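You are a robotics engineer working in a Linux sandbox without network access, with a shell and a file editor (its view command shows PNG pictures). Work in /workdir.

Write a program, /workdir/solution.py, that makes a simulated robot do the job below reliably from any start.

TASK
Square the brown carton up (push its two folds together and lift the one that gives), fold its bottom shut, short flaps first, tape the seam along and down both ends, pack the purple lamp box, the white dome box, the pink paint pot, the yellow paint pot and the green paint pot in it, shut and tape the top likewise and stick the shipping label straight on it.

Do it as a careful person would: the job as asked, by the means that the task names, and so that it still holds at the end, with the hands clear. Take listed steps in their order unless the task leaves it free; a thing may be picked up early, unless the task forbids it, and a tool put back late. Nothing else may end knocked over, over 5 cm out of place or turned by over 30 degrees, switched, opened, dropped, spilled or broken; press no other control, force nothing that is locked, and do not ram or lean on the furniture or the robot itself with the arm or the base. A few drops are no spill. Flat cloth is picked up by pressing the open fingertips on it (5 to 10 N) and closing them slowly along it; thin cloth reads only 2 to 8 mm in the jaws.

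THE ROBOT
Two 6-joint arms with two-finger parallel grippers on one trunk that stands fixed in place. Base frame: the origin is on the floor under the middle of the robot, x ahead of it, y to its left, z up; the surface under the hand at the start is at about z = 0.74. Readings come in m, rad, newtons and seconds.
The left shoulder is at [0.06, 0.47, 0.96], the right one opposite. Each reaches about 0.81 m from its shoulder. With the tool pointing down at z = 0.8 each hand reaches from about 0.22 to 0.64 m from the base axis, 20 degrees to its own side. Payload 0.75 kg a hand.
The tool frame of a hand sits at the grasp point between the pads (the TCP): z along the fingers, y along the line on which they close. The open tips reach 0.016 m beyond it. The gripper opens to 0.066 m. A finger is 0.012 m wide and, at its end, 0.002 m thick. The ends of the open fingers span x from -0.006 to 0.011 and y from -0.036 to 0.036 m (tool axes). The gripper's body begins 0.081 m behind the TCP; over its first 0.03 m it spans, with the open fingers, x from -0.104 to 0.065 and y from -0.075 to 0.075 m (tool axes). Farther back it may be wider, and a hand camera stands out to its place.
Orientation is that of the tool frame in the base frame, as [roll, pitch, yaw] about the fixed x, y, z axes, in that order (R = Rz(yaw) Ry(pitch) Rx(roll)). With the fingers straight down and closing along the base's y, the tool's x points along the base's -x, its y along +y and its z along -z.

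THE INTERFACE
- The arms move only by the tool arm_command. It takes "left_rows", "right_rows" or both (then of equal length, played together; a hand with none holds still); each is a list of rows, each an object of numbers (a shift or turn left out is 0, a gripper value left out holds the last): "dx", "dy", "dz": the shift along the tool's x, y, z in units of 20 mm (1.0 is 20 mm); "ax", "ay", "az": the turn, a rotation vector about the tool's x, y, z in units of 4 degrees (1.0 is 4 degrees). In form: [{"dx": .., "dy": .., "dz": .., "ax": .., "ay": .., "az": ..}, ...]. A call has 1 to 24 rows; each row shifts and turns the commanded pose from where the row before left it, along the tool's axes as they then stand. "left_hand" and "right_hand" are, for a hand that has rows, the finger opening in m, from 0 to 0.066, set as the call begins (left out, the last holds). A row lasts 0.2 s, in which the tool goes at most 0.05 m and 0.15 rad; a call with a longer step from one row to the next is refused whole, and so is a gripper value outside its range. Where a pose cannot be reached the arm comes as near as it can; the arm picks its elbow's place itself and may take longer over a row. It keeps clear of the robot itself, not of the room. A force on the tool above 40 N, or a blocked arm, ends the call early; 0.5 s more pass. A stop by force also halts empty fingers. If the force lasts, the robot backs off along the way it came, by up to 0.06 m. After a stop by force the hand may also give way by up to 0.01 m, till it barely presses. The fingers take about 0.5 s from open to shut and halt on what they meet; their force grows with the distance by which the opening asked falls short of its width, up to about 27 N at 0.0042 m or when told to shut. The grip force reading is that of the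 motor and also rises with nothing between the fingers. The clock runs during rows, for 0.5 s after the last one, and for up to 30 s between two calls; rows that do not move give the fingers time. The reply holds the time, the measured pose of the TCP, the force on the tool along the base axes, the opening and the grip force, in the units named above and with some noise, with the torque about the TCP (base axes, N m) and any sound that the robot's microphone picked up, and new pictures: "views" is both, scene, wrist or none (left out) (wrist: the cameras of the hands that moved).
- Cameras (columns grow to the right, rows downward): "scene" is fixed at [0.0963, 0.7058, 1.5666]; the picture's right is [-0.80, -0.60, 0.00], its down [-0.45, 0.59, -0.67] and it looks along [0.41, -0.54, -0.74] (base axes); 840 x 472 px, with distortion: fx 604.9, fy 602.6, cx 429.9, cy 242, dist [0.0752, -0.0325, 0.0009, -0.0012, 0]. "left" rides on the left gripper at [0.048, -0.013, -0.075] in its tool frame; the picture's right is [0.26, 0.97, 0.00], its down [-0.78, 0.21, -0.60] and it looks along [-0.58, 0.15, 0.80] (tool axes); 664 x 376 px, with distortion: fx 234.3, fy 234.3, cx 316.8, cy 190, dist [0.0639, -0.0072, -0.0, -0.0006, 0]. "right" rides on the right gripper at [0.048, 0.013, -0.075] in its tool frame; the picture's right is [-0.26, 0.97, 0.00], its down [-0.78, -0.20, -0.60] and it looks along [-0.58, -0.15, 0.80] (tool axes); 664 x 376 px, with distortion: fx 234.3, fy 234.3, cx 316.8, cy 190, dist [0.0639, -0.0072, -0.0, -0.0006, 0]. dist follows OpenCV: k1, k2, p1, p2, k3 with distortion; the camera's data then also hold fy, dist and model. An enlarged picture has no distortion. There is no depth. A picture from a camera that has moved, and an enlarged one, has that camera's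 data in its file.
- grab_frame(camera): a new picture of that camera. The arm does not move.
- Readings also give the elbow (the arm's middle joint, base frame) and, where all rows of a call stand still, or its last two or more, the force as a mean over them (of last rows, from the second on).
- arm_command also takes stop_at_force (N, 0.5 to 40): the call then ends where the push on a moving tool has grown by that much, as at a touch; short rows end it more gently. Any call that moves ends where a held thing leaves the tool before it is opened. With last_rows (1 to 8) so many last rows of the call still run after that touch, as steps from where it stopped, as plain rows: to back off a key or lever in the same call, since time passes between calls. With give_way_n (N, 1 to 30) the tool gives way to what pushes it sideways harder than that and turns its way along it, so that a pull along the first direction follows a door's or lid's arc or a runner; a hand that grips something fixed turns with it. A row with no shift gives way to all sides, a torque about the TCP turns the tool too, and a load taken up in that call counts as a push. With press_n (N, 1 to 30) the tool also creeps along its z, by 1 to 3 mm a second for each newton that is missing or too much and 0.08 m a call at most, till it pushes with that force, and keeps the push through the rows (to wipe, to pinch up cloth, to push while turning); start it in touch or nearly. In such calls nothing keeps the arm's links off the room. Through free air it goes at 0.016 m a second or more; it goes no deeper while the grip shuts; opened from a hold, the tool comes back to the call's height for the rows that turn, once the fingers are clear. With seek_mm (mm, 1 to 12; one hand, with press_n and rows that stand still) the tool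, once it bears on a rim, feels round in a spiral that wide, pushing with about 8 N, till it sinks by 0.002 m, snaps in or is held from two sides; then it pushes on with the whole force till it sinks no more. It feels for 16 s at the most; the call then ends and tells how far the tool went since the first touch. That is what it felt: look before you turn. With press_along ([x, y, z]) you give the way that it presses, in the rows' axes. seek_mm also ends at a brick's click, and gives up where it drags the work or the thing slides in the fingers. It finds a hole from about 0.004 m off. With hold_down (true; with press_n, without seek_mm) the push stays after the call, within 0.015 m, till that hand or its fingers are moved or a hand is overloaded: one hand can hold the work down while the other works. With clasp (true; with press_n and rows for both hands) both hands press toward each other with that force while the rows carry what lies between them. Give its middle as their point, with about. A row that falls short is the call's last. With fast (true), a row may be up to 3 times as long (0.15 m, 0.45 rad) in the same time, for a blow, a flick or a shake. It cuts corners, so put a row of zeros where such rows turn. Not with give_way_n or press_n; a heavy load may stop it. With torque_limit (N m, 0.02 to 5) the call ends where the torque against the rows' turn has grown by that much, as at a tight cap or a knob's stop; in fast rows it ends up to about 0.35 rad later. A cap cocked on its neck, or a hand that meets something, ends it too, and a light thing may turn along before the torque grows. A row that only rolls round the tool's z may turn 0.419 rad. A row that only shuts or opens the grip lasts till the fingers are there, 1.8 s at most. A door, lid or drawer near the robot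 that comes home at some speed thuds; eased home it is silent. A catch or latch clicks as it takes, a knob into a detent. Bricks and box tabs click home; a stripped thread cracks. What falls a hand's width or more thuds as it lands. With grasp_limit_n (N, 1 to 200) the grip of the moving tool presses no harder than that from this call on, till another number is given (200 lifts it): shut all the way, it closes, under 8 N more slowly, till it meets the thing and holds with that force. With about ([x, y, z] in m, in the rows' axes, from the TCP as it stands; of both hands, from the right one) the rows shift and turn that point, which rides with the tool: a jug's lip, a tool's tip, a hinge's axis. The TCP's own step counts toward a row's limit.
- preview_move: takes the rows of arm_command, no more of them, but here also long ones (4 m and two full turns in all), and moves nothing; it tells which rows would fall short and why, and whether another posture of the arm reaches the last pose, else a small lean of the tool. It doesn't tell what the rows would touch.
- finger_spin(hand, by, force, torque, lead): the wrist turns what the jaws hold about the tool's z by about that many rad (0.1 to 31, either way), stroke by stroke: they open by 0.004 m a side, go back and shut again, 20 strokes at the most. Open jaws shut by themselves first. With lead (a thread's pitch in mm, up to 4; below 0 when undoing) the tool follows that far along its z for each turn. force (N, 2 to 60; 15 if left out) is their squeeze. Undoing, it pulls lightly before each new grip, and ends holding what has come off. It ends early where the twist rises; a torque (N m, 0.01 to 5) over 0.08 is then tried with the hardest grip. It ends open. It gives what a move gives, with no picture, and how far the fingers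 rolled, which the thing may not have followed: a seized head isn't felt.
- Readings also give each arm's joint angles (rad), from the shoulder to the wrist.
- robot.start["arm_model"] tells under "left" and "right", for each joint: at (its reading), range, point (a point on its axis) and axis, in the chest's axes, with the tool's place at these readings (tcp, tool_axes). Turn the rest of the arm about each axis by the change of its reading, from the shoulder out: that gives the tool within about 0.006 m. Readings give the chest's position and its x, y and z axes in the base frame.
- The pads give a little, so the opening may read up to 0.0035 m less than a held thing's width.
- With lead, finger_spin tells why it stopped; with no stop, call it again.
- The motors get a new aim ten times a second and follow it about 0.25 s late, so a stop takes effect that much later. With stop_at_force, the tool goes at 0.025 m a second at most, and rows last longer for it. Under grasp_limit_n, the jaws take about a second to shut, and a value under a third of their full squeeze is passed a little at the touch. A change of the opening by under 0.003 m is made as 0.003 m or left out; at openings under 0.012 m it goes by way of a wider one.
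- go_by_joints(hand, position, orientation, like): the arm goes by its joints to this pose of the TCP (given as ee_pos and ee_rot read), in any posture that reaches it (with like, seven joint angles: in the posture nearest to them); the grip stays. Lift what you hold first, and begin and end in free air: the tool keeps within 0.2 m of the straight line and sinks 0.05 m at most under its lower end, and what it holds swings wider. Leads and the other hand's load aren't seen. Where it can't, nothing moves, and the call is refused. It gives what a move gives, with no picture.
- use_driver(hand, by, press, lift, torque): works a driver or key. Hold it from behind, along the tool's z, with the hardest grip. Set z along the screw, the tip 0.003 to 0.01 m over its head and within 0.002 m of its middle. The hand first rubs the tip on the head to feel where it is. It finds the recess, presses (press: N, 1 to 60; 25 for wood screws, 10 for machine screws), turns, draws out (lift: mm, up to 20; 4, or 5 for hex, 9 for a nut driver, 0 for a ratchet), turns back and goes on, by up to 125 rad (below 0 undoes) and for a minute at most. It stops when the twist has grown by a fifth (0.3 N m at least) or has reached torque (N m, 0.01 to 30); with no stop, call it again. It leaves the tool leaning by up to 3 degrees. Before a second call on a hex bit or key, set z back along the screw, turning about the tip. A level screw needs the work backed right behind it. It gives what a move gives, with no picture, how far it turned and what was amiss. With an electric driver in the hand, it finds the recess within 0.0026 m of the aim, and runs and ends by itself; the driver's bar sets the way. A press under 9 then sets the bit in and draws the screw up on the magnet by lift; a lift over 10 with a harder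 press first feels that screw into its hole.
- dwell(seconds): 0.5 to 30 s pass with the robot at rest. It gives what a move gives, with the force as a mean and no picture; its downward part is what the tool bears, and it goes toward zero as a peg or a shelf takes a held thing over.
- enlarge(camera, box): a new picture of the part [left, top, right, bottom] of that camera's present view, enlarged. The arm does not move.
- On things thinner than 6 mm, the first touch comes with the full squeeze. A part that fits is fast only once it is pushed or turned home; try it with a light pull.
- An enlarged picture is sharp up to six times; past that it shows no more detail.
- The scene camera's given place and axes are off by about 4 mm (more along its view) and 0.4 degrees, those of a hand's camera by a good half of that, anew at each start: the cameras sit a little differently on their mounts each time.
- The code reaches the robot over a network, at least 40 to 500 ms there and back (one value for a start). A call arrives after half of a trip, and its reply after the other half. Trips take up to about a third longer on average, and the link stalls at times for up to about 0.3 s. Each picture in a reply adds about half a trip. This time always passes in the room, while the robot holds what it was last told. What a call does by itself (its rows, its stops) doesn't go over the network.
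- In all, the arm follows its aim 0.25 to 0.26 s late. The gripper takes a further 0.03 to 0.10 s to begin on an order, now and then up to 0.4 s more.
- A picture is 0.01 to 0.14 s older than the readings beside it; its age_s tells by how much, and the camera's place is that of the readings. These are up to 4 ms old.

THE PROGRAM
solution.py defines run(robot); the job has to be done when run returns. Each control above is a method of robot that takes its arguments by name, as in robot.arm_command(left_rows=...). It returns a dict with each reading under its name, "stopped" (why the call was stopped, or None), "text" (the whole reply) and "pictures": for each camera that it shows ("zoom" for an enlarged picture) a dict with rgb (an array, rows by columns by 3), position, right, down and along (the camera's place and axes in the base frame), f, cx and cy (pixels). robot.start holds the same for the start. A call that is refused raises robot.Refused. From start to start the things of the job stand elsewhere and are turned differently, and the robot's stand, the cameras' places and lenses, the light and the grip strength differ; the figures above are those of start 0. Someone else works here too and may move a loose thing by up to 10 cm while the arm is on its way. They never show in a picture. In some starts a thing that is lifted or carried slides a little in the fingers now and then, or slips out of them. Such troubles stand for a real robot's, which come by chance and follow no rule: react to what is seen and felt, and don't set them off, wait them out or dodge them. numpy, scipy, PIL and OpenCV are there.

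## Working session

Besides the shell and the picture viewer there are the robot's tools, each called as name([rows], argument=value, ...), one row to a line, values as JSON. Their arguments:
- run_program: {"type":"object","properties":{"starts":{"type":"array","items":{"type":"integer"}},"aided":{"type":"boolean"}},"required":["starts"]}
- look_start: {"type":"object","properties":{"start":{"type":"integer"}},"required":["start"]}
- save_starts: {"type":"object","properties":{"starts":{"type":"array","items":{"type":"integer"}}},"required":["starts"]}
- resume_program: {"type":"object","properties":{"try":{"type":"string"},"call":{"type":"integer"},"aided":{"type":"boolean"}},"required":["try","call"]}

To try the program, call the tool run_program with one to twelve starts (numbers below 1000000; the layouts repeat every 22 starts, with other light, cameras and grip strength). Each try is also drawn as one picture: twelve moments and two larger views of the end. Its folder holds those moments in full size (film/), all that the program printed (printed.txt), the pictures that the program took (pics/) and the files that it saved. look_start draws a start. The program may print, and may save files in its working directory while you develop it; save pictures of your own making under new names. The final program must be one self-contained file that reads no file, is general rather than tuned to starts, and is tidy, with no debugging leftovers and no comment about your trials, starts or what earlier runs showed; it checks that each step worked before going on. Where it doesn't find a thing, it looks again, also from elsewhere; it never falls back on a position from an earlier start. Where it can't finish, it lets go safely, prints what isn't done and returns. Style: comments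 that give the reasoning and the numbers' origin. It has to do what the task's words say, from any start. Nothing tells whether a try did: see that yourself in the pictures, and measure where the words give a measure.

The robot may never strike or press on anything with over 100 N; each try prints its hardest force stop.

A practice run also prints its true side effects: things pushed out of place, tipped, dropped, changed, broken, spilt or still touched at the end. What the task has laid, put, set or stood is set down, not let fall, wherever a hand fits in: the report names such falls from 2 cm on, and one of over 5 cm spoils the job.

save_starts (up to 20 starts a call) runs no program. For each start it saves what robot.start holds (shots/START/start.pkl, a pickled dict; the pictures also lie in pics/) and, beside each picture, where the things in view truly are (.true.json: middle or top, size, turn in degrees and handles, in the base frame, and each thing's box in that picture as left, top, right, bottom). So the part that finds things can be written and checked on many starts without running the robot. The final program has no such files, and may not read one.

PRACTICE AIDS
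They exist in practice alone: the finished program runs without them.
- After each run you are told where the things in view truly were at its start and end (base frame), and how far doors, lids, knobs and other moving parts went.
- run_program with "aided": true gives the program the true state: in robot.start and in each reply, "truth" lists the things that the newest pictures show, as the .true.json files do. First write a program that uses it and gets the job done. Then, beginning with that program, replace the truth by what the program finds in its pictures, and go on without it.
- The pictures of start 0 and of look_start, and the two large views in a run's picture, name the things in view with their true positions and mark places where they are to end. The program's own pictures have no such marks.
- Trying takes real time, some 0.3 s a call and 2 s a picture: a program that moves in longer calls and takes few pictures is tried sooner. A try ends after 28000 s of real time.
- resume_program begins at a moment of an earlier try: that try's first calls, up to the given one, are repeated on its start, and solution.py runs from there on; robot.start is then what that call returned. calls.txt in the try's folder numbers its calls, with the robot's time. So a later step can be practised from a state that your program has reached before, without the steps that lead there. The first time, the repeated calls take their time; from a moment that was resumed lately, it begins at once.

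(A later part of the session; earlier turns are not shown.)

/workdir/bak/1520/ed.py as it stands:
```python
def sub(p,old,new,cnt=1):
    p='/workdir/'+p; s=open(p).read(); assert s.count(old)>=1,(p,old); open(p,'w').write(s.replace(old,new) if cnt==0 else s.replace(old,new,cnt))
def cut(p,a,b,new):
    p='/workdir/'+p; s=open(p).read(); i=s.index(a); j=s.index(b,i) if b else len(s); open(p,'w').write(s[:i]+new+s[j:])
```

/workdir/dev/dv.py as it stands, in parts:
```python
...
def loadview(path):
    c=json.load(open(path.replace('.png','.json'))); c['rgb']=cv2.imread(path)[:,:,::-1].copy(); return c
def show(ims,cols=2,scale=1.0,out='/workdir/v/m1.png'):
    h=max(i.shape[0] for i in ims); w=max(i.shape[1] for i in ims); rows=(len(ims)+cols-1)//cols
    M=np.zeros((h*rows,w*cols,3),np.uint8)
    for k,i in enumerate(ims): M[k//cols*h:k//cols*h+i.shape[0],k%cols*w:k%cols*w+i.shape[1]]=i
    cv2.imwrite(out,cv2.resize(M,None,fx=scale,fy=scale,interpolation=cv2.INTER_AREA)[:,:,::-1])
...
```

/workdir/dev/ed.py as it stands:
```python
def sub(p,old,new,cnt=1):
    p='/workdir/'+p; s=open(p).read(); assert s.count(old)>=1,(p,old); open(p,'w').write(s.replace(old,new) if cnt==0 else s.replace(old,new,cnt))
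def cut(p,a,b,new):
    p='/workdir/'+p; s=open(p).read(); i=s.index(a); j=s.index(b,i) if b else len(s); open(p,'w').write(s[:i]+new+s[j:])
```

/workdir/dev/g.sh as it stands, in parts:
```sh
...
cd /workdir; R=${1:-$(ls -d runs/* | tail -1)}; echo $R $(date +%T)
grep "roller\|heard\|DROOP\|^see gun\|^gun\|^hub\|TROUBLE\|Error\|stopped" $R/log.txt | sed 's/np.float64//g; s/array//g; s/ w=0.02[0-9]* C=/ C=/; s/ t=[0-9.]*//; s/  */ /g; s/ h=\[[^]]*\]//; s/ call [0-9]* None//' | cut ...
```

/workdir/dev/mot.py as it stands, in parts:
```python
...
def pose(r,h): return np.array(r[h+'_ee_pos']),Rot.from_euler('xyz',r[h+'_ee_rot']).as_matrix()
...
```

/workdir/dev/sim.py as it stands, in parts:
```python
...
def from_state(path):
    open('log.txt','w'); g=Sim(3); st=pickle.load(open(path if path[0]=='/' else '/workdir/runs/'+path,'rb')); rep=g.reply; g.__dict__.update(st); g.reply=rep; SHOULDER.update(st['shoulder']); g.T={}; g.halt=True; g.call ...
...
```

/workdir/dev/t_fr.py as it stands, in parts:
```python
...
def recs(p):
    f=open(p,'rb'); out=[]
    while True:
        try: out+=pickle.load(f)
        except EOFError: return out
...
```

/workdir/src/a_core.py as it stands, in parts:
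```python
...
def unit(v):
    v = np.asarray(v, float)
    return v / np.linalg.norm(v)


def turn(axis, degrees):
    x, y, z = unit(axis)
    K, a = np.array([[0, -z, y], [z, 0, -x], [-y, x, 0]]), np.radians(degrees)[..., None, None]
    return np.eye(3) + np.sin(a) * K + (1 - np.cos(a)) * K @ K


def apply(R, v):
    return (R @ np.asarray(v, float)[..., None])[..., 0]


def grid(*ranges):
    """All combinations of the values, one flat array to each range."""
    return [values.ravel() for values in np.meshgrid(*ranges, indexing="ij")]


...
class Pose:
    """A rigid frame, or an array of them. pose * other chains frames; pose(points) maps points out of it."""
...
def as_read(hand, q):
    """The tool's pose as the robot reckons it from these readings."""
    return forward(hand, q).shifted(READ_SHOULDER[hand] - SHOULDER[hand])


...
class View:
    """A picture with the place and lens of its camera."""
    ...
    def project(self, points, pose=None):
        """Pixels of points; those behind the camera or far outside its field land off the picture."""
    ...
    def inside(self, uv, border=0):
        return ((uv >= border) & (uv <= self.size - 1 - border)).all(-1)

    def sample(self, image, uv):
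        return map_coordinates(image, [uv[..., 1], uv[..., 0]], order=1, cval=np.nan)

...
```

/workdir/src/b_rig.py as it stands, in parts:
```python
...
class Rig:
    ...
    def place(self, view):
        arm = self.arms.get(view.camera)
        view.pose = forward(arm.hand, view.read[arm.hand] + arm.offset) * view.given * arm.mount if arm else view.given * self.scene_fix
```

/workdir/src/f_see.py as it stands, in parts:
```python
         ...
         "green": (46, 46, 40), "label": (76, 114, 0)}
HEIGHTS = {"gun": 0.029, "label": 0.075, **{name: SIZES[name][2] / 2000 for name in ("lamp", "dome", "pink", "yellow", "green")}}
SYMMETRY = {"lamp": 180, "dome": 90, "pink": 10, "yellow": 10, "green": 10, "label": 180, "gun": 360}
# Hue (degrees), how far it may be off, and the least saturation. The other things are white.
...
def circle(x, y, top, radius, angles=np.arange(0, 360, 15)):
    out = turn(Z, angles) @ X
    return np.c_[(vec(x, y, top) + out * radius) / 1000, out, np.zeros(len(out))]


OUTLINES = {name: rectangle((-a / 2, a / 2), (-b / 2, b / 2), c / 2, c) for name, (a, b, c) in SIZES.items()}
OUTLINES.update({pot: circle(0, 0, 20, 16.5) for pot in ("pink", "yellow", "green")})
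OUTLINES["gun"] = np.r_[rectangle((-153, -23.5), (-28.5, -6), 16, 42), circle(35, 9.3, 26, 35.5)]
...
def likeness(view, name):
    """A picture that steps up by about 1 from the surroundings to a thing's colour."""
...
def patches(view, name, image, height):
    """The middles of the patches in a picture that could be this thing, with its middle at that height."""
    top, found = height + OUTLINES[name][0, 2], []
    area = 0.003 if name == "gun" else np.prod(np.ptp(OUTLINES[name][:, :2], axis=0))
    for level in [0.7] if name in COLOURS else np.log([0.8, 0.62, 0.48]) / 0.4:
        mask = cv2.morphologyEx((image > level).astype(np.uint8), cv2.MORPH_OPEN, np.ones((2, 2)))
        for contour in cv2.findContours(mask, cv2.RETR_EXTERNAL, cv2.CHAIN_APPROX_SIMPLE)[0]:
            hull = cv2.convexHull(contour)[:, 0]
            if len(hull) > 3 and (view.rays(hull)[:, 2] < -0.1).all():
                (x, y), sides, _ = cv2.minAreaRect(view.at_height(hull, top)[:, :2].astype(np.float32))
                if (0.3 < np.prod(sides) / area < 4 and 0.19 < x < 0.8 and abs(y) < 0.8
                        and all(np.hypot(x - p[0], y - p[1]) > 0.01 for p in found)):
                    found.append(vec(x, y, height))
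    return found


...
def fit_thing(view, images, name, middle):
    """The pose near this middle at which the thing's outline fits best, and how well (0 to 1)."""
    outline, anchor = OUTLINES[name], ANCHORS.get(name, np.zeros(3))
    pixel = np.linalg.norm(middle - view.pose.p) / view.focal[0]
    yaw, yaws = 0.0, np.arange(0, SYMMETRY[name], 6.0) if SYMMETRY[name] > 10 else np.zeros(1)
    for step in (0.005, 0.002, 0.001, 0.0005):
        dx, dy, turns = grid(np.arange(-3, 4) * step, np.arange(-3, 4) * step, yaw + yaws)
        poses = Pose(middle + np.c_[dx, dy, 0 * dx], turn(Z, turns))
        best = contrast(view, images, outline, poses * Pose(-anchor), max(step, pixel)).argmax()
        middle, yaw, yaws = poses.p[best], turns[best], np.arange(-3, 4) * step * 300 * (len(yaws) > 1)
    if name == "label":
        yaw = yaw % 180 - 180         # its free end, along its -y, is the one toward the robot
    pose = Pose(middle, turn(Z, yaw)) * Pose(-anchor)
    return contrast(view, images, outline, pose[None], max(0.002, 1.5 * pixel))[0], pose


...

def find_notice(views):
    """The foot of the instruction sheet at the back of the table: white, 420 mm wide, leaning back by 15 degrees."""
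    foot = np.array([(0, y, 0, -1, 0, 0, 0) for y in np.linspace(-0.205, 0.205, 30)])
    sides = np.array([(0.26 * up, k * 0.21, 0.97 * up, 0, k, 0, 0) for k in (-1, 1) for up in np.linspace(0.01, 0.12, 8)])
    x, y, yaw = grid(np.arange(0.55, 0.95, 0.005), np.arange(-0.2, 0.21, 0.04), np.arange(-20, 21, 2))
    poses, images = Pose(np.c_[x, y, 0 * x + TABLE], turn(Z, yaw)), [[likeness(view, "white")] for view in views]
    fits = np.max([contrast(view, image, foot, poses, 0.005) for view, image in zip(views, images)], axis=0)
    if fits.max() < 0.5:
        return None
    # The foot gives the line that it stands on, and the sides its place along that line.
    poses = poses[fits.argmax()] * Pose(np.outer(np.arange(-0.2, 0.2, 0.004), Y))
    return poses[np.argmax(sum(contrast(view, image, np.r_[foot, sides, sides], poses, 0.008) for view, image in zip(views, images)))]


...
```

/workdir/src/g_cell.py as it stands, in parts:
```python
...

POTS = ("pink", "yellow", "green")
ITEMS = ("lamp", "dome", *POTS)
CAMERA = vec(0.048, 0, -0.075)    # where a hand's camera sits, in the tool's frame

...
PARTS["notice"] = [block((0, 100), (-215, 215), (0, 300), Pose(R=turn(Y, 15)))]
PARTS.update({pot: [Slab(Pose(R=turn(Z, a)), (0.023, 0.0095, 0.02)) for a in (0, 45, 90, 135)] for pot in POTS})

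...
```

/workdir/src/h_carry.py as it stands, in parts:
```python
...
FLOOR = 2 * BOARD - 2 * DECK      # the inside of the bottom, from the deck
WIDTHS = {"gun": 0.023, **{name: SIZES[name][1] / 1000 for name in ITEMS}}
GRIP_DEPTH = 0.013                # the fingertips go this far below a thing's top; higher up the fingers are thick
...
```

```bash
cd /workdir; grep -l "left the tool" runs/*/log.txt; grep -H "left the tool" runs/*/log.txt | grep TROUBLE | cut -c1-220; grep -B12 -A25 "TROUBLE 116" runs/092_start20/log.txt | sed 's/np.float64//g; s/array//g; s/ eq=.*//' | cut -c1-200; grep -B8 -A12 "TROUBLE 301" runs/092_start35/log.txt | sed 's/np.float64//g; s/array//g; s/ eq=.*//' | cut -c1-200; cat runs/092_start20/printed.txt | tail -30
```

```text
runs/070_start11/log.txt
runs/076_start14/log.txt
runs/079_start14/log.txt
runs/084_start24/log.txt
runs/092_start20/log.txt
runs/070_start11/log.txt:TROUBLE 159 a move was stopped (stopped in row 10 (left hand): the held thing left the tool; the commanded pose is now the measured one) tape:90 hold_down:38 press_on:25 go:95 travel:154 move:181
runs/076_start14/log.txt:TROUBLE 38 a move was stopped (stopped in row 5 (right hand): the held thing left the tool; the commanded pose is now the measured one) square:205 clear:104 carry:64 move:185 play:136 after_stop:
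runs/084_start24/log.txt:TROUBLE 35 a move was stopped (stopped in row 4 (right hand): the held thing left the tool; the commanded pose is now the measured one) square:216 clear:113 carry:89 pick_up:64 move:186 play:140 
runs/092_start20/log.txt:TROUBLE 116 a move was stopped (stopped in row 5 (left hand): the held thing left the tool; the commanded pose is now the measured one) square:216 clear:118 carry:94 pick_up:67 move:186 play:140 
squaring 0.015 0.06 0.0 1.0 1.5695964716326536
clear pink [0.602 0.305 0.76 ] [0.587 0.335 0.76 ] 0.1341640786499873
  carry pink left -20 0.0 0.16
  carry pink left -20 0.0 0.16
  carry pink left 0 0.59 0.25
  carry pink left 0 0.59 0.25
  carry pink left 20 0.0 0.16
  carry pink left 20 0.0 0.16
   SAW pink 108 [ 1.5 -1.   0. ] err (([ 2. , -0.4,  0. ]), (7.6))
   HELD pink gripped n=113/113 w=0.0467 in tool=[ 2.  0. 21.] tilt=0 yaw=73.0
   SAW pink 114 [0.5 0.5 0. ] err (([1.5, 0.1, 0. ]), (5.8))
   call 115 stopped in row 5 (left hand): the held thing left the tool; the commanded pose is now the measured one ['stopped in row 5 (left hand): the held thing left the tool; the commanded pose is n
TROUBLE 116 a move was stopped (stopped in row 5 (left hand): the held thing left the tool; the commanded pose is now the measured one) square:216 clear:118 carry:94 pick_up:67 move:186 play:140 after
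[trouble] n=116 t=278.6
   l p=[0.6   0.309 0.852] e=[ 0 -1  1] a=[0.1 0.1 0.1] F=[ 0  0 -3] w=0.0
   r p=[ 0.227 -0.734  1.093] e=[-3  2  1] a=[0.1 0.4 0.2] F=[-1  1 -1] w=0.066
   CARTON  n=116: c=[0.46, 0.107, 0.742] yaw=-91.0 tilt=0 Fb=0 Lb=0 Bt=0 Ft=0 Lt=0 Bw=178 Lw=2
   SAW n=120 d=0.012 moved=0 mid=[0.459 0.022 0.747] open=2.0  | err=[-1.   1.2  0.1] [-0.  -0.  -0.7] true open=2 
   ROUND pink 122 moved [24. -2.  0.] true [24. -3.  4.]
SAVED square_0_3 after call 122
squaring 0.0 0.015 0.0 0.7 1.5477848081145174
SAVED cleared after call 122
   SAW n=126 d=0.022 moved=0 mid=[0.459 0.022 0.747] open=2.0  | err=[-0.   1.4 -0. ] [ 0.  -0.  -0.4] true open=2 
   SAW n=129 d=0.031 moved=3 mid=[0.461 0.034 0.747] open=2.0  | err=[-0.1  1.2 -0. ] [ 0.  -0.  -0.4] true open=2 
rest ((0.002945322785211373), (0.29877394150893927))
   SAW n=132 d=0.023 moved=1 mid=[0.46  0.036 0.747] open=2.0  | err=[-0.1  1.4 -0. ] [ 0.  -0.  -0.5] true open=2 
rest ((0.0008311696176117692), (0.40804352346668205))
squaring 0.0 0.0 0.0 0.7 0.6366028672369418
SAVED cleared after call 132
SAVED flat after call 132
   SAW n=136 d=0.034 moved=0 mid=[0.46  0.036 0.747] open=2.0  | err=[-0.4  1.6 -0. ] [ 0.  -0.  -0.4] true open=2 
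feel {'left': (0.0, (1.5), [-5.1, 4.5, 10.3]), 'right': (0.0, (2.0), [0.6, 0.4, 2.1])}
feel {'left': ((1.5), (1.6), [-7.9, 4.5, 10.6]), 'right': (1.0, (0.6), [-0.9, -1.6, 4.5])}
feel {'left': ((1.5), (0.7), [-8.1, 5.1, 11.7]), 'right': ((2.4), (0.6), [-1.2, -1.7, 7.5])}
height 3.32 0.7456715580869184 [-5.2, 7.7, 8.6]
height 0.35 0.7450361618589992 [-4.4, 5.1, 6.2]
flat 0.40660692875287613 [2.6, 11.9, -2.6]
[lifted] n=147 t=345.1
  carry dome right -40 0.61 5.69
  carry dome right -40 0.61 5.69
  carry dome right -30 0.32 2.06
  carry dome right -30 0.32 2.06
  carry dome right -20 0.03 1.97
  carry dome right -20 0.03 1.97
   SAW dome 299 [-0.5  1.   0. ] err (([-0.2,  1.3,  0. ]), (0.4))
   HELD dome gripped n=301/301 w=0.0 in tool=[ 96. -22. -11.] tilt=0 yaw=63.0
TROUBLE 301 the dome is not in the right hand as it should be pack:124 carry:94 pick_up:63 holds:53
[trouble] n=301 t=919.2
   l p=[0.171 0.757 1.093] e=[ 0 -4  2] a=[-0.2 -0.2 -0.3] F=[0 0 0] w=0.0655
   r p=[ 0.27  -0.446  0.783] e=[ 0 -1 -1] a=[0.  0.2 0.3] F=[ 2 -1  2] w=0.0
   CARTON  n=301: c=[0.445, 0.052, 0.792] yaw=-43.0 tilt=90 Bb=90 Rb=90 Bt=-40 Rt=-0 Bw=92 Rw=88
   SAW n=305 d=0.017 moved=0 mid=[ 0.382 -0.016  0.793] open=88.0 f1=-43 b1=-39 | err=[-0.6  0.4  1. ] [ 0.2 -0.  -0.1] true open=88 -43 -40
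   ROUND dome 307 moved [32. 92.  0.] true [31. 92.  0.]
   ROUND gun 307 moved [-9.  8.  0.] true [-9.  6.  0.]
SAVED packdome_1_1 after call 307
  carry dome right -40 1.93 5.95
  carry dome right -40 1.93 5.95
  carry dome right -30 0.15 2.02
  carry dome right -30 0.01 2.02
/workdir/dev/dv.py:126: UserWarning: Optimal rotation is not uniquely or poorly defined for the given sets of vectors.
  a,b=np.array(a),np.array(b); R=Rotation.align_vectors(b-b.mean(0),a-a.mean(0))[0].as_matrix()
Trouble: a fingertip missed its fold.
Trouble: the carton does not open.
Trouble: a move was stopped (stopped in row 5 (left hand): the held thing left the tool; the commanded pose is now the measured one).
Trouble: the pink was moved.
Trouble: the pink was moved.
Trouble: the pink was moved.
Trouble: the pink was moved.
Trouble: the pink was moved.
EXC dv.Trouble: the pink was moved
```

```bash
cd /workdir; sed -n 1,95p runs/092_start20/log.txt | sed 's/np.float64//g; s/array//g; s/ eq=.*//' | grep -v "^  carry" | cut -c1-180; ls runs/092_start20/pics | grep png | sed -n 25,60p | tr '\n' ' '
```

```text
ties [3, 4, 4, 6, 6] 0.39487322918671425 [0.73 0.63 0.63 0.56 0.51 0.47 0.6  0.59 0.66 0.75 0.63 0.49 0.67]
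ties 0.22101398114100948 [-0.0096 -0.0027 -0.0017  0.0443 -0.0124  0.0724 -0.0016  0.0018  0.0003 -0.0007 -0.0006 -0.0012  0.001  -0.0027 -0.0021 -0.024   0.0027 -0.0036  0.0679  0
 -0.0002  0.0006 -0.0003 -0.0039  0.0011  0.0008  0.0028  0.0024  0.0066 -0.0035 -0.0006  0.0073 -0.0011 -0.0045 -0.0026]
bias [ 0.0006 -0.0016  0.    ] 0.33203467511806595
=== 0 square n 26 clock 68.2
   SAW n=27 d=0.016 moved=1 mid=[0.463 0.026 0.747] open=2.0  | err=[ -12.2 -239.1   -4. ] [179.8  -8.4   0. ] true open=2 
SAVED square_0_0 after call 29
squaring 0.0 0.015 0.0 0.7 1.412201764591094
clear pink [0.598  0.2467 0.76  ] [0.602 0.305 0.76 ] 0.23358971602016437
   SAW pink 31 [1.  0.5 0. ] err (([ 1.4, -0.2,  0. ]), (2.9))
   HELD pink gripped n=33/33 w=0.0467 in tool=[ 3.  0. 22.] tilt=0 yaw=75.0
   SAW pink 34 [0.5 0.5 0. ] err (([0.9, 0.3, 0. ]), (5.9))
   HELD pink lifted n=35/35 w=0.0467 in tool=[ 2. -0. 21.] tilt=0 yaw=75.0
   HELD pink over n=36/36 w=0.0467 in tool=[ 2.  0. 22.] tilt=0 yaw=73.0
   HELD pink placed n=42/42 w=0.0467 in tool=[ 2. -0. 21.] tilt=0 yaw=73.0 deck=[ 285.  -15. -178.]
SAVED cleared after call 44
   SAW n=48 d=0.032 moved=1 mid=[0.464 0.026 0.747] open=2.0  | err=[-0.2  0.9 -0. ] [ 0.  -0.  -0.4] true open=2 
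   SAW n=51 d=0.040 moved=5 mid=[0.468 0.039 0.747] open=2.0  | err=[-0.4  1.2 -0. ] [ 0.  -0.  -0.2] true open=2 
rest ((0.004410704302014729), (0.7242524549631016))
   SAW n=54 d=0.029 moved=2 mid=[0.462 0.039 0.747] open=2.0  | err=[-0.1  0.9 -0. ] [ 0.  -0.  -0.4] true open=2 
rest ((0.0020223068875531475), (0.1258175806640801))
squaring 0.0 0.0 0.0 0.7 0.32569478425332266
SAVED cleared after call 54
SAVED flat after call 54
   SAW n=57 d=0.037 moved=1 mid=[0.461 0.04  0.747] open=2.0  | err=[-0.9  1.3 -0. ] [ 0.  -0.  -0.1] true open=2 
feel {'left': (0.0, (1.6), [-2.2, 1.9, 4.7]), 'right': (0.0, (1.1), [-0.3, -0.5, 5.2])}
feel {'left': ((1.4), (0.7), [-7.6, 3.6, 7.1]), 'right': ((1.9), (0.7), [-0.1, -1.1, 7.2])}
feel {'left': ((2.4), (1.2), [-10.0, 4.5, 10.9]), 'right': ((1.9), (0.7), [-3.7, -2.3, 7.6])}
height 0.42 0.7452255035811352 [-3.4, 3.5, 2.9]
flat 0.378607083412791 [-2.7, 2.6, -1.3]
TROUBLE 64 a fingertip missed its fold square:225 open_up:182 break_open:161
[trouble] n=64 t=167.4
   l p=[0.465 0.238 0.762] e=[-1  0  1] a=[0.1 0.4 0.1] F=[-3  3 -1] w=0.0
   r p=[ 0.45  -0.124  0.783] e=[0 1 0] a=[-0.2  0.1 -0. ] F=[ 0  0 -2] w=0.066
   CARTON  n=64: (old) c=[0.468, 0.112, 0.742] yaw=-93.0 tilt=0 Bb=0 Lb=0 Rb=-0 Bt=0 Lt=0 Rt=-0 Bw=178 Lw=2 Rw=2
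   SAW n=71 d=0.016 moved=18 mid=[0.462 0.025 0.747] open=2.0  | err=[ -5.7 -85.4 113.3] [-72.8   4.1  -0.1] true open=2 
SAVED square_0_1 after call 73
squaring 0.0 0.015 0.0 0.7 1.4147847622615883
SAVED cleared after call 73
   SAW n=77 d=0.024 moved=1 mid=[0.462 0.025 0.747] open=2.0  | err=[-0.3  0.9 -0. ] [ 0.  -0.  -0.4] true open=2 
   SAW n=80 d=0.032 moved=4 mid=[0.465 0.039 0.747] open=2.0  | err=[-0.1  1.3 -0. ] [ 0.  -0.  -0.3] true open=2 
rest ((0.0029308602602285613), (0.5711532725019857))
   SAW n=83 d=0.025 moved=1 mid=[0.461 0.039 0.747] open=2.0  | err=[ 0.1  1.1 -0. ] [ 0.   0.  -0.4] true open=2 
rest ((0.001092897705144213), (0.006949715418033419))
squaring 0.0 0.0 0.0 0.7 0.339467941477686
SAVED cleared after call 83
SAVED flat after call 83
   SAW n=87 d=0.037 moved=1 mid=[0.46  0.039 0.747] open=2.0  | err=[-0.7  1.3 -0. ] [ 0.   0.  -0.1] true open=2 
feel {'left': (0.0, (1.2), [-3.6, 2.3, 3.9]), 'right': (0.0, (1.3), [-3.0, -4.6, 9.1])}
feel {'left': ((1.8), (1.2), [-7.2, 4.1, 9.8]), 'right': ((1.7), (0.4), [-3.4, -3.5, 9.0])}
feel {'left': ((1.8), (1.2), [-6.6, 4.2, 10.7]), 'right': ((2.7), (0.4), [-7.4, -5.4, 12.0])}
height 0.36 0.7443599643417227 [-4.7, 6.4, 6.2]
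flat 0.4046034523529804 [2.1, 11.9, -1.6]
[lifted] n=95 t=236.5
   l p=[0.463 0.228 0.765] e=[2 1 4] a=[-0.2 -0.4 -0.2] F=[ 2 -2 -1] w=0.0
   r p=[ 0.441 -0.119  0.802] e=[-1 -1 -1] a=[-0.4  0.2  0.4] F=[ 5  4 -3] w=0.066
   CARTON  n=95: (old) c=[0.468, 0.112, 0.742] yaw=-93.0 tilt=0 Bb=0 Lb=0 Rb=-0 Bt=0 Lt=0 Rt=-0 Bw=178 Lw=2 Rw=2
nearer 0.0290990162521918
[21] n=96 t=238.6
   l p=[0.463 0.23  0.763] e=[-3 -1  3] a=[-0.   0.4 -0.2] F=[-3  0  6] w=0.0
   r p=[ 0.446 -0.128  0.835] e=[ 0 -1 -2] a=[-0.2  0.3  0.3] F=[ 4  3 -2] w=0.066
   CARTON  n=96: (old) c=[0.468, 0.112, 0.742] yaw=-93.0 tilt=0 Bb=0 Lb=0 Rb=-0 Bt=0 Lt=0 Rt=-0 Bw=178 Lw=2 Rw=2
TROUBLE 97 the carton does not open square:225 open_up:182 break_open:173
[trouble] n=97 t=241.5
   l p=[0.474 0.267 0.76 ] e=[1 2 2] a=[ 0.1 -0.3 -0. ] F=[ 5 -1 -3] w=0.0
   r p=[ 0.452 -0.151  0.778] e=[-1  1  1] a=[-0.  -0.1  0.3] F=[ 6  3 -3] w=0.066
   CARTON  n=97: (old) c=[0.468, 0.112, 0.742] yaw=-93.0 tilt=0 Bb=0 Lb=0 Rb=-0 Bt=0 Lt=0 Rt=-0 Bw=178 Lw=2 Rw=2
   SAW n=104 d=0.012 moved=21 mid=[0.459 0.021 0.747] open=2.0  | err=[-1.4  0.9 -0. ] [ 0.  -0.  -0.8] true open=2 
SAVED square_0_2 after call 106
squaring 0.015 0.06 0.0 1.0 1.5695964716326536
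clear pink [0.602 0.305 0.76 ] [0.587 0.335 0.76 ] 0.1341640786499873
   SAW pink 108 [ 1.5 -1.   0. ] err (([ 2. , -0.4,  0. ]), (7.6))
   HELD pink gripped n=113/113 w=0.0467 in tool=[ 2.  0. 21.] tilt=0 yaw=73.0
   SAW pink 114 [0.5 0.5 0. ] err (([1.5, 0.1, 0. ]), (5.8))
   call 115 stopped in row 5 (left hand): the held thing left the tool; the commanded pose is now the measured one ['stopped in row 5 (left hand): the held thing left the tool; the
TROUBLE 116 a move was stopped (stopped in row 5 (left hand): the held thing left the tool; the commanded pose is now the measured one) square:216 clear:118 carry:94 pick_up:67 mov
[trouble] n=116 t=278.6
   l p=[0.6   0.309 0.852] e=[ 0 -1  1] a=[0.1 0.1 0.1] F=[ 0  0 -3] w=0.0
   r p=[ 0.227 -0.734  1.093] e=[-3  2  1] a=[0.1 0.4 0.2] F=[-1  1 -1] w=0.066
   CARTON  n=116: c=[0.46, 0.107, 0.742] yaw=-91.0 tilt=0 Fb=0 Lb=0 Bt=0 Ft=0 Lt=0 Bw=178 Lw=2
   SAW n=120 d=0.012 moved=0 mid=[0.459 0.022 0.747] open=2.0  | err=[-1.   1.2  0.1] [-0.  -0.  -0.7] true open=2 
   ROUND pink 122 moved [24. -2.  0.] true [24. -3.  4.]
SAVED square_0_3 after call 122
039_zoom.png 040_zoom.png 043_left.png 046_left.png 064_zoom.png 067_zoom.png 071_zoom.png 075_zoom.png 091_zoom.png 092_zoom.png 093_zoom.png 098_zoom.png 102_zoom.png 105_zoom.png 110_zoom.png 130_zoom.png 131_zoom.png 132_zoom.png 134_left.png 141_left.png 148_zoom.png 149_zoom.png 150_zoom.png 155_zoom.png 158_zoom.png 161_zoom.png 166_zoom.png 193_zoom.png 194_zoom.png 195_zoom.png 196_zoom.png 202_zoom.png 211_zoom.png 212_zoom.png 214_zoom.png 218_zoom.png 
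```

```bash
cd /workdir; for R in runs/0[7-9]*; do L=$(grep "^flat \|^nearer\|^height\|missed" $R/log.txt | awk '/^height/{printf "h%.1f/%.1f ",$2,($3-0.74)*1000} /^flat/{printf "F%.0f ",$2*1000} /^nearer/{printf "N%.1f | ",$2*1000} /missed/{printf "MISS | "}'); [ -n "$L" ] && echo "${R#runs/} $L"; done | cut -c1-200; python - <<'E'
import cv2,numpy as np
ims=[cv2.imread(f'/workdir/runs/092_start20/pics/{n}.png') for n in('149_zoom','141_left')]
import glob
L=sorted(glob.glob('/workdir/runs/092_start20/pics/*_left.png'))
print(L[-4:])
ims=[cv2.imread(f) for f in L[-2:]]+[cv2.imread('/workdir/runs/092_start20/pics/149_zoom.png')]
M=np.zeros((376*2+0,664*2,3),np.uint8)
M=np.zeros((860,1328,3),np.uint8); M[:376,:664]=ims[0]; M[:376,664:]=ims[1]; h,w=ims[2].shape[:2]; M[380:380+h,:w]=ims[2][:480]
cv2.imwrite('/workdir/v/m1.png',M)
E
```

```text
070_start0 h1.1/4.9 h-1.8/4.7 h-1.1/4.7 h0.9/5.2 N31.1 | 
070_start11 h1.1/4.6 h-1.3/4.2 h-0.1/4.3 N6.3 | 
070_start14 h-0.7/4.8 h-0.7/5.1 h-0.3/5.1 N5.2 | 
070_start2 h1.0/4.5 h-3.0/4.2 h3.1/4.1 h-0.4/4.1 N6.3 | 
074_start2 h-2.1/4.5 h0.7/4.2 F407 N6.2 | 
076_start0 h0.8/4.9 F406 N6.3 | 
076_start11 h0.2/5.2 F406 N6.4 | 
076_start14 h-0.9/4.4 F407 N6.4 | 
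081_start1 h-1.5/4.2 h1.5/4.0 h-2.0/4.3 h-0.9/4.7 F408 N7.3 | 
081_start11 h-0.1/4.4 F406 N5.8 | 
081_start3 h-0.7/5.0 F405 N6.5 | 
081_start4 h-0.2/5.4 F406 N7.3 | 
081_start6 h-1.1/4.4 h-0.7/4.6 F406 N5.2 | 
083_start5 h-0.5/4.9 F405 N4.2 | 
084_start22 h0.5/4.4 F380 MISS | h-1.6/3.9 h-0.7/4.6 F407 N7.0 | 
084_start24 h-0.8/4.1 F408 N6.0 | 
084_start29 h-1.5/5.2 h0.8/5.4 F406 N5.3 | 
084_start30 h-0.9/5.0 F408 N6.0 | 
084_start31 h-1.6/4.5 h0.8/4.5 F406 N5.1 | 
084_start32 h1.3/5.1 h-0.5/4.5 F408 N5.7 | 
084_start34 h0.2/5.4 F408 N6.9 | 
084_start35 h-0.1/5.2 F406 N5.9 | 
092_start20 h0.4/5.2 F379 MISS | h0.4/4.4 F405 N29.1 | h3.3/5.7 h0.3/5.0 F407 N7.2 | 
092_start21 h-0.1/4.9 F407 N5.4 | 
092_start30 h0.0/5.5 F408 N5.5 | 
092_start32 h-0.0/4.2 F409 N5.8 | 
092_start34 h0.4/5.2 F408 N5.5 | 
092_start35 h-0.6/5.0 F407 N5.1 | 
092_start36 h0.5/5.1 F406 N5.4 | 
092_start37 h-1.4/3.8 h-0.2/4.0 F407 N7.1 | 
['/workdir/runs/092_start20/pics/463_left.png', '/workdir/runs/092_start20/pics/471_left.png', '/workdir/runs/092_start20/pics/480_left.png', '/workdir/runs/092_start20/pics/488_left.png']
```

View /workdir/v/m1.png

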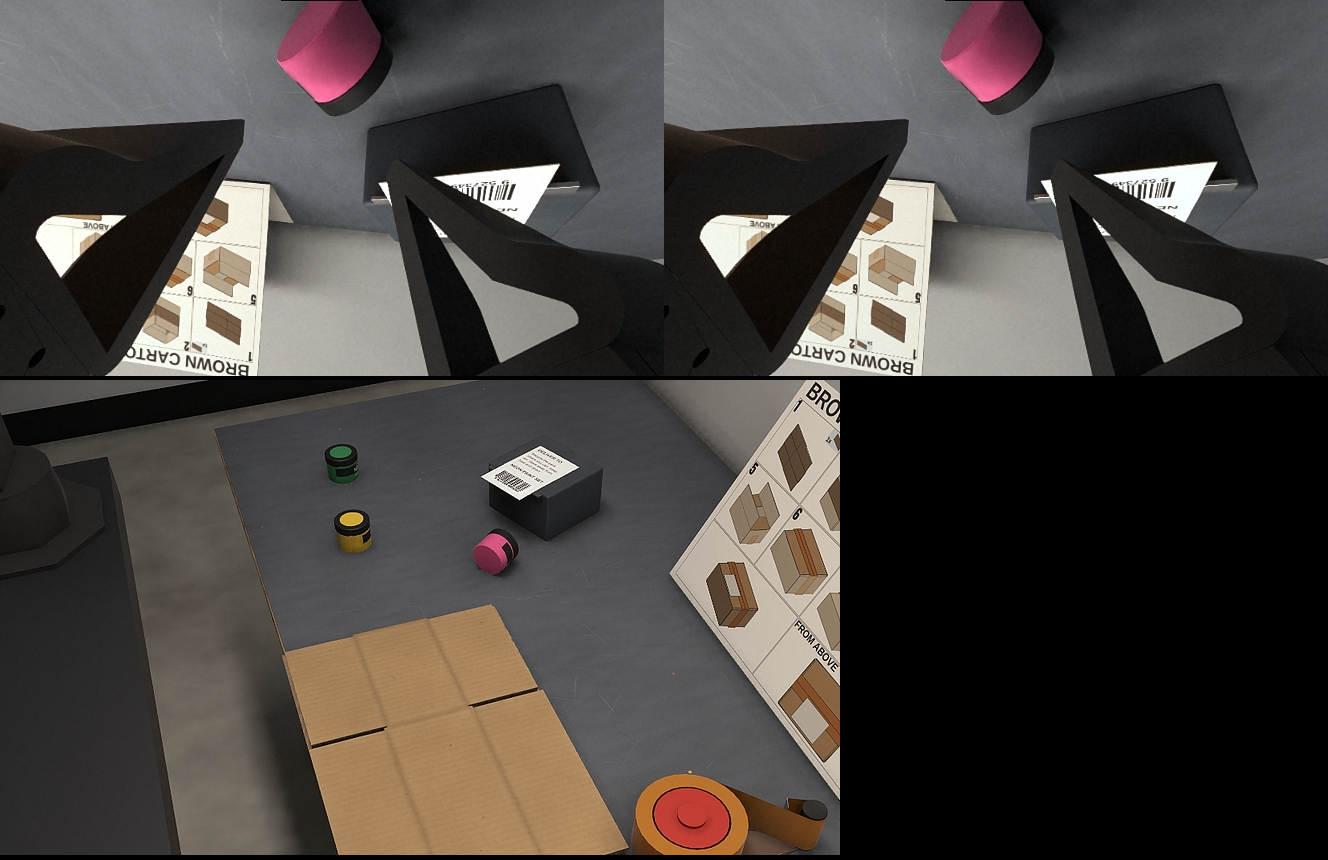

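```bash
cd /workdir; cp -r src bak/1715; cd dev; python - <<'E'
from ed import *
sub('src/f_see.py','''HEIGHTS = {''','''POTS = ("pink", "yellow", "green")
ITEMS = ("lamp", "dome", *POTS)
HEIGHTS = {''')
sub('src/f_see.py','''for name in ("lamp", "dome", "pink", "yellow", "green")}}''','''for name in ITEMS}}''')
sub('src/f_see.py','''"pink": 10, "yellow": 10, "green": 10, "label": 180, "gun": 360}''','''"pink": 5, "yellow": 5, "green": 5, "label": 180, "gun": 360}''')
sub('src/f_see.py','''for pot in ("pink", "yellow", "green")})''','''for pot in POTS})''')
sub('src/f_see.py','''if SYMMETRY[name] > 10 else np.zeros(1)''','''if name not in POTS else np.zeros(1)''')
sub('src/g_cell.py','''POTS = ("pink", "yellow", "green")
ITEMS = ("lamp", "dome", *POTS)
CAMERA''','''CAMERA''')
sub('src/f_see.py','''def find_notice(views):''','''def pot_surface():
    """Points 4 mm apart all over a pot, the outward direction at each, and which of them have its colour."""
    rows = [circle(0, 0, z, 22.5, np.arange(0, 360, 10)) for z in range(-18, 19, 4)]
    for end, radius in zip(*grid([-1, 1], range(2, 23, 4))):
        rows.append(circle(0, 0, 20 * end, radius, np.linspace(0, 360, int(1.6 * radius), endpoint=False)))
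        rows[-1][:, 3:6] = Z * end
    points, out = np.concatenate(rows)[:, :3], np.concatenate(rows)[:, 3:6]
    # The lid is black, but for a disc on its top.
    return points, out, (points[:, 2] < 0.009) | (np.hypot(*points.T[:2]) < 0.0165)


def tipped(pose):
    return pose.R[2, 2] < 0.7


def find_tipped_pot(name, views, last):
    """The pose of a pot that lies on its side not far from its last place, or None if it does not."""
    points, out, coloured = pot_surface()
    images = [likeness(view, name) for view in views]
    spots = [(spot, view, image) for view, image in zip(views, images) for spot in patches(view, name, image, TABLE + 0.005)]
    if not spots:
        return None
    spot, view, image = min(spots, key=lambda found: np.linalg.norm(found[0] - last.p) + 0.02 * (not found[1].inside(
        found[1].project(found[0]), 40).all()))
    shade = view.rgb.max(2).astype(np.float32)
    dark = np.clip(3 - 5 * shade / np.nanmedian(view.sample(shade, view.project(spot + circle(0, 0, 0, 55)[:, :3]))), -1, 1)

    def fit(height, R, yaws):
        """How much of its visible surface has the right colour at best, as a share of its outline's 1900 square mm."""
        middle, yaw = vec(*spot[:2], TABLE + height), 0.0
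        for step in (0.007, 0.003, 0.001):
            dx, dy, turns = grid(np.arange(-3, 4) * step, np.arange(-3, 4) * step, yaw + yaws)
            poses = Pose(middle + np.c_[dx, dy, 0 * dx], turn(Z, turns) @ R)
            uv = view.project(poses[:, None](points).reshape(-1, 3)).reshape(len(dx), -1, 2)
            right = np.where(coloured, np.minimum(view.sample(image, uv) / 0.6 - 1, 1), view.sample(dark, uv) / 2)
            fits = np.nansum(right * np.maximum(apply(poses.R[:, None], out) @ unit(view.pose.p - middle), 0), 1) * 16 / 1900
            best = fits.argmax()
            middle, yaw, yaws = poses.p[best], turns[best], np.arange(-3, 4) * step * 600 * (len(yaws) > 1)
        return fits[best], poses[best]
    (standing, _), (lying, pose) = fit(0.02, np.eye(3), np.zeros(1)), fit(0.023, turn(Y, 90), np.arange(0, 360, 20))
    log("tipped?", name, round(standing, 2), round(lying, 2), pose.p)
    return pose if lying > max(0.3, standing + 0.05) else None


def find_notice(views):''')
E
cat > t_tip.py <<'E'
from real import *
import re,time
def views_of(g,d):
    "every scene/zoom picture of a run"
    for f in sorted(glob.glob(d+'/pics/*_zoom.png')): yield f
g=from_state('092_start20/c122.pkl'); d='/workdir/runs/092_start20'
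dv.log=lambda *a:print(*a)
last=g.things['pink']
for f in ('149_zoom','150_zoom','195_zoom','196_zoom'):
    v=scene_view(g,f'{d}/pics/{f}.png'); t=time.time(); p=find_tipped_pot('pink',[v],last); print(f,p and (p.p,p.R[:,2]),round(time.time()-t,1))
rec=[]
with open(d+'/rec.pkl','rb') as f:
    while True:
        try: rec.append(pickle.load(f))
        except EOFError: break
def hand_view(g,f,hand,q):
    v=View(loadview(f)); v.camera=hand; v.read={hand:q}; v.given=as_read(hand,q).inv()*v.given; g.place(v); return v
for f in sorted(glob.glob(d+'/pics/*_left.png'))[-5:]:
    c=loadview(f); best=min((r[0] for r in rec),key=lambda r:np.linalg.norm(as_read('left',r[2])((0.048,-0.013,-0.075))-c['position']))
    v=hand_view(g,f,'left',best[2]); p=find_tipped_pot('pink',[v],last); print(f[-12:],p and (p.p,p.R[:,2]))
print(g.T if 0 else pickle.load(open(d+'/c122.pkl','rb'))['T']['pink paint pot'])
E
python t_tip.py
```

```text
149_zoom None 0.1
150_zoom None 0.0
tipped? pink 0.11 -0.05 [0.6525 0.3412 0.763 ]
195_zoom None 1.2
196_zoom None 0.0Traceback (most recent call last):
  File "/workdir/dev/t_tip.py", line 19, in <module>
    c=loadview(f); best=min((r[0] for r in rec),key=lambda r:np.linalg.norm(as_read('left',r[2])((0.048,-0.013,-0.075))-c['position']))
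                        ~~~^^^^^^^^^^^^^^^^^^^^^^^^^^^^^^^^^^^^^^^^^^^^^^^^^^^^^^^^^^^^^^^^^^^^^^^^^^^^^^^^^^^^^^^^^^^^^^^^^^^^^^^^^^^^
  File "/workdir/dev/t_tip.py", line 19, in <genexpr>
    c=loadview(f); best=min((r[0] for r in rec),key=lambda r:np.linalg.norm(as_read('left',r[2])((0.048,-0.013,-0.075))-c['position']))
                             ~^^^
IndexError: list index out of range
```

```bash
cd /workdir/dev; python - <<'E'
from real import *
g=from_state('092_start20/c122.pkl'); d='/workdir/runs/092_start20'
print(g.things['pink'].p, pickle.load(open(d+'/c122.pkl','rb'))['T']['pink paint pot'])
ims=[]
for f in ('149_zoom','195_zoom'):
    v=scene_view(g,f'{d}/pics/{f}.png'); im=likeness(v,'pink'); print(im.max(),(im>0.7).sum(), patches(v,'pink',im,TABLE+0.005), v.project(vec(0.631,0.302,0.764)))
    ims+=[v.rgb.copy(),np.dstack([im*160]*3).astype(np.uint8)]
show(ims,2,0.8)
E
```

```text
[0.6312 0.3019 0.76  ] {'name': 'pink paint pot', 'centre': [0.631, 0.302, 0.764], 'size': [0.048, 0.048, 0.04], 'yaw': 124.0, 'tilt': 88, 'foot_top_z': [0.729, 0.798], 'n': 122}
1.5 1141 [] [[493.8037 170.5227]]
1.5 359 [array([0.6325, 0.3222, 0.745 ])] [[493.8037 170.5227]]
```

View /workdir/v/m1.png

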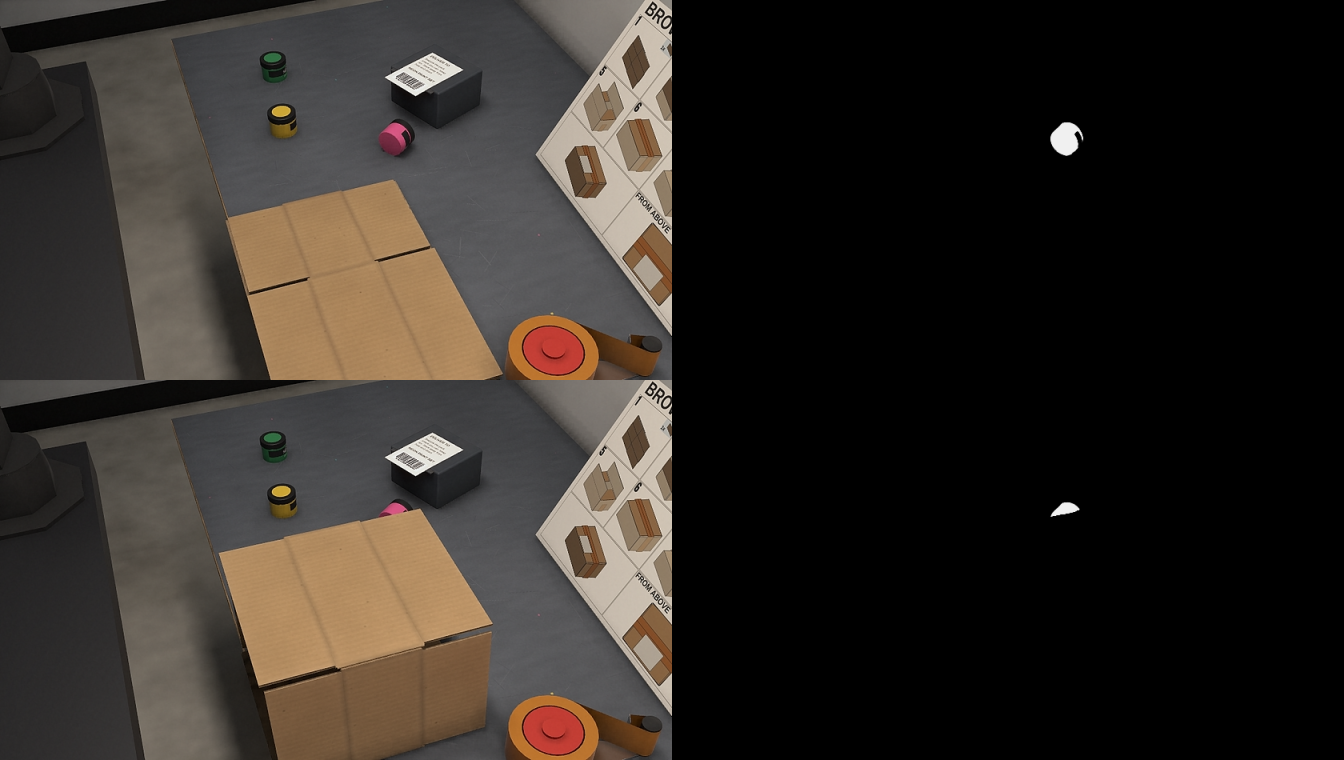

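```bash
cd /workdir/dev; python - <<'E'
from ed import *
sub('src/f_see.py','''0.3 < np.prod(sides) / area < 4 and''','''0.3 < np.prod(sides) / area < (8 if name in POTS else 4) and''')
sub('dev/real.py','def states','''def recs(d):
    rec=[]
    with open(d+'/rec.pkl','rb') as f:
        while True:
            try: rec+=pickle.load(f)
            except EOFError: return rec
def hand_view(g,f,rec):
    hand='left' if 'left' in f else 'right'; c=loadview(f)
    q=min((r[2] for r in rec if r[0]==hand),key=lambda q:np.linalg.norm(as_read(hand,q)((0.048,0.013*SENSE[hand],-0.075))-c['position'])+0.1*np.linalg.norm(as_read(hand,q).R@vec(-0.58,-0.15*SENSE[hand],0.8)-c['along']))
    v=View(c); v.camera=hand; v.read={hand:q}; v.given=as_read(hand,q).inv()*v.given; g.place(v); return v
def states''')
E
cat > t_tip.py <<'E'
from real import *
import time
g=from_state('092_start20/c122.pkl'); d='/workdir/runs/092_start20'
dv.log=lambda *a:print('   ',*a)
last=g.things['pink']
for f in ('149_zoom','150_zoom','195_zoom','196_zoom'):
    v=scene_view(g,f'{d}/pics/{f}.png'); t=time.time(); p=find_tipped_pot('pink',[v],last); print(f,p and (p.p,p.R[:,2]),round(time.time()-t,1))
rec=recs(d)
for f in sorted(glob.glob(d+'/pics/*_left.png'))[-2:]:
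    v=hand_view(g,f,rec); p=find_tipped_pot('pink',[v],last); print(f[-12:],p and (p.p,p.R[:,2]))
# upright pots must not look tipped
dv.log=lambda *a:print(a[1][0],a[2],a[3],end=' | ')
for d in sorted(glob.glob('/workdir/runs/092_*')):
    g=from_state(states(d)[0]); rec=recs(d); print('\n',d)
    vs=[scene_view(g,f) for f in sorted(glob.glob(d+'/pics/00[67]_zoom.png'))]
    for n in POTS:
        if find_tipped_pot(n,vs,g.things[n]): print('FALSE',n)
    v=hand_view(g,d+'/pics/016_left.png',rec)
    for n in POTS:
        if find_tipped_pot(n,[v],g.things[n]): print('FALSE hand',n)
E
python t_tip.py
```

```text
    tipped? pink 0.47 1.05 [0.6328 0.3017 0.763 ]
149_zoom (array([0.6328, 0.3017, 0.763 ]), array([0.8251, 0.565 , 0.    ])) 1.2
150_zoom None 0.0
    tipped? pink 0.11 -0.05 [0.6525 0.3412 0.763 ]
195_zoom None 1.0
196_zoom None 0.0
    tipped? pink 0.33 1.02 [0.6367 0.2997 0.763 ]
480_left.png (array([0.6367, 0.2997, 0.763 ]), array([0.829 , 0.5592, 0.    ]))
    tipped? pink 0.34 1.01 [0.6361 0.2996 0.763 ]
488_left.png (array([0.6361, 0.2996, 0.763 ]), array([0.8462, 0.5329, 0.    ]))

 /workdir/runs/092_start20
p 0.64 0.29 | p 0.88 0.43 | 
 /workdir/runs/092_start21
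p -0.03 0.1 | y 0.04 0.14 | g -0.02 0.06 | 
 /workdir/runs/092_start30
p 0.03 0.11 | y 0.08 0.15 | g -0.04 0.06 | Traceback (most recent call last):
  File "/workdir/dev/t_tip.py", line 18, in <module>
    v=hand_view(g,d+'/pics/016_left.png',rec)
  File "/workdir/dev/real.py", line 14, in hand_view
    hand='left' if 'left' in f else 'right'; c=loadview(f)
                                               ~~~~~~~~^^^
  File "/workdir/dev/dv.py", line 55, in loadview
    c=json.load(open(path.replace('.png','.json'))); c['rgb']=cv2.imread(path)[:,:,::-1].copy(); return c
                ~~~~^^^^^^^^^^^^^^^^^^^^^^^^^^^^^^
FileNotFoundError: [Errno 2] No such file or directory: '/workdir/runs/092_start30/pics/016_left.json'
```

```bash
cd /workdir/dev; cat > t_tip2.py <<'E'
from real import *
dv.log=lambda *a:print(a[1][0],a[2],a[3],end=' | ')
for d in sorted(glob.glob('/workdir/runs/092_*')):
    c=states(d)[0]; g=from_state(c); rec=recs(d); print('\n',d)
    Z3=sorted(glob.glob(d+'/pics/*_zoom.png'))[1:3]
    vs=[scene_view(g,f) for f in Z3]
    for n in POTS:
        if find_tipped_pot(n,vs,g.things[n]): print('FALSE',n)
    print(' hand ',end='')
    for f in sorted(glob.glob(d+'/pics/0[012]*_left.png'))[-2:]:
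      v=hand_view(g,f,rec)
      for n in POTS:
        if find_tipped_pot(n,[v],g.things[n]): print('FALSE hand',n)
E
python t_tip2.py; ls /workdir/runs/092_start21/pics | grep png | head -12
```

```text
 /workdir/runs/092_start20
p 0.62 0.28 | y 0.84 0.37 | g 0.1 -0.12 |  hand p 0.33 0.4 | FALSE hand pink
y 0.57 0.4 | g 0.45 0.24 | y 0.75 0.4 | g 0.44 0.1 | 
 /workdir/runs/092_start21
p -0.03 0.1 | y 0.04 0.14 | g -0.02 0.06 |  hand p 0.16 -0.01 | y 0.65 0.46 | g 0.24 0.16 | p 0.12 0.14 | y 0.71 0.48 | 
 /workdir/runs/092_start30
p 0.03 0.11 | y 0.08 0.15 | g -0.04 0.06 |  hand p 0.26 0.23 | y 0.34 0.26 | g 0.2 0.33 | FALSE hand green
p 0.42 0.28 | y 0.61 0.27 | 
 /workdir/runs/092_start32
p 0.53 0.24 | y 0.59 0.21 | g 0.26 0.01 |  hand p 0.28 0.4 | FALSE hand pink
y 0.34 0.31 | g 0.43 0.33 | p 0.21 0.2 | y 0.37 0.41 | g 0.55 0.28 | 
 /workdir/runs/092_start34
p 0.42 0.33 | y 0.71 0.36 | g 0.31 0.1 |  hand g 0.3 0.23 | g 0.49 0.36 | 
 /workdir/runs/092_start35
p 0.15 0.2 | y 0.2 0.24 | g 0.09 0.15 |  hand y 0.34 0.24 | g 0.1 0.15 | p 0.69 0.4 | y 0.29 0.25 | g 0.41 0.23 | 
 /workdir/runs/092_start36
p 0.46 0.18 | y 0.78 0.38 | g 0.17 -0.06 |  hand p 0.32 0.37 | g 0.22 0.18 | p 0.5 0.32 | g 0.26 0.08 | 
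 /workdir/runs/092_start37
p 0.12 0.12 | y 0.17 0.18 | g 0.16 0.16 |  hand p 0.09 0.12 | g 0.3 0.15 | g 0.47 0.14 | 000_left.png
000_right.png
000_scene.png
005_scene.png
006_zoom.png
007_zoom.png
008_zoom.png
009_left.png
011_left.png
012_left.png
013_left.png
015_left.png
```

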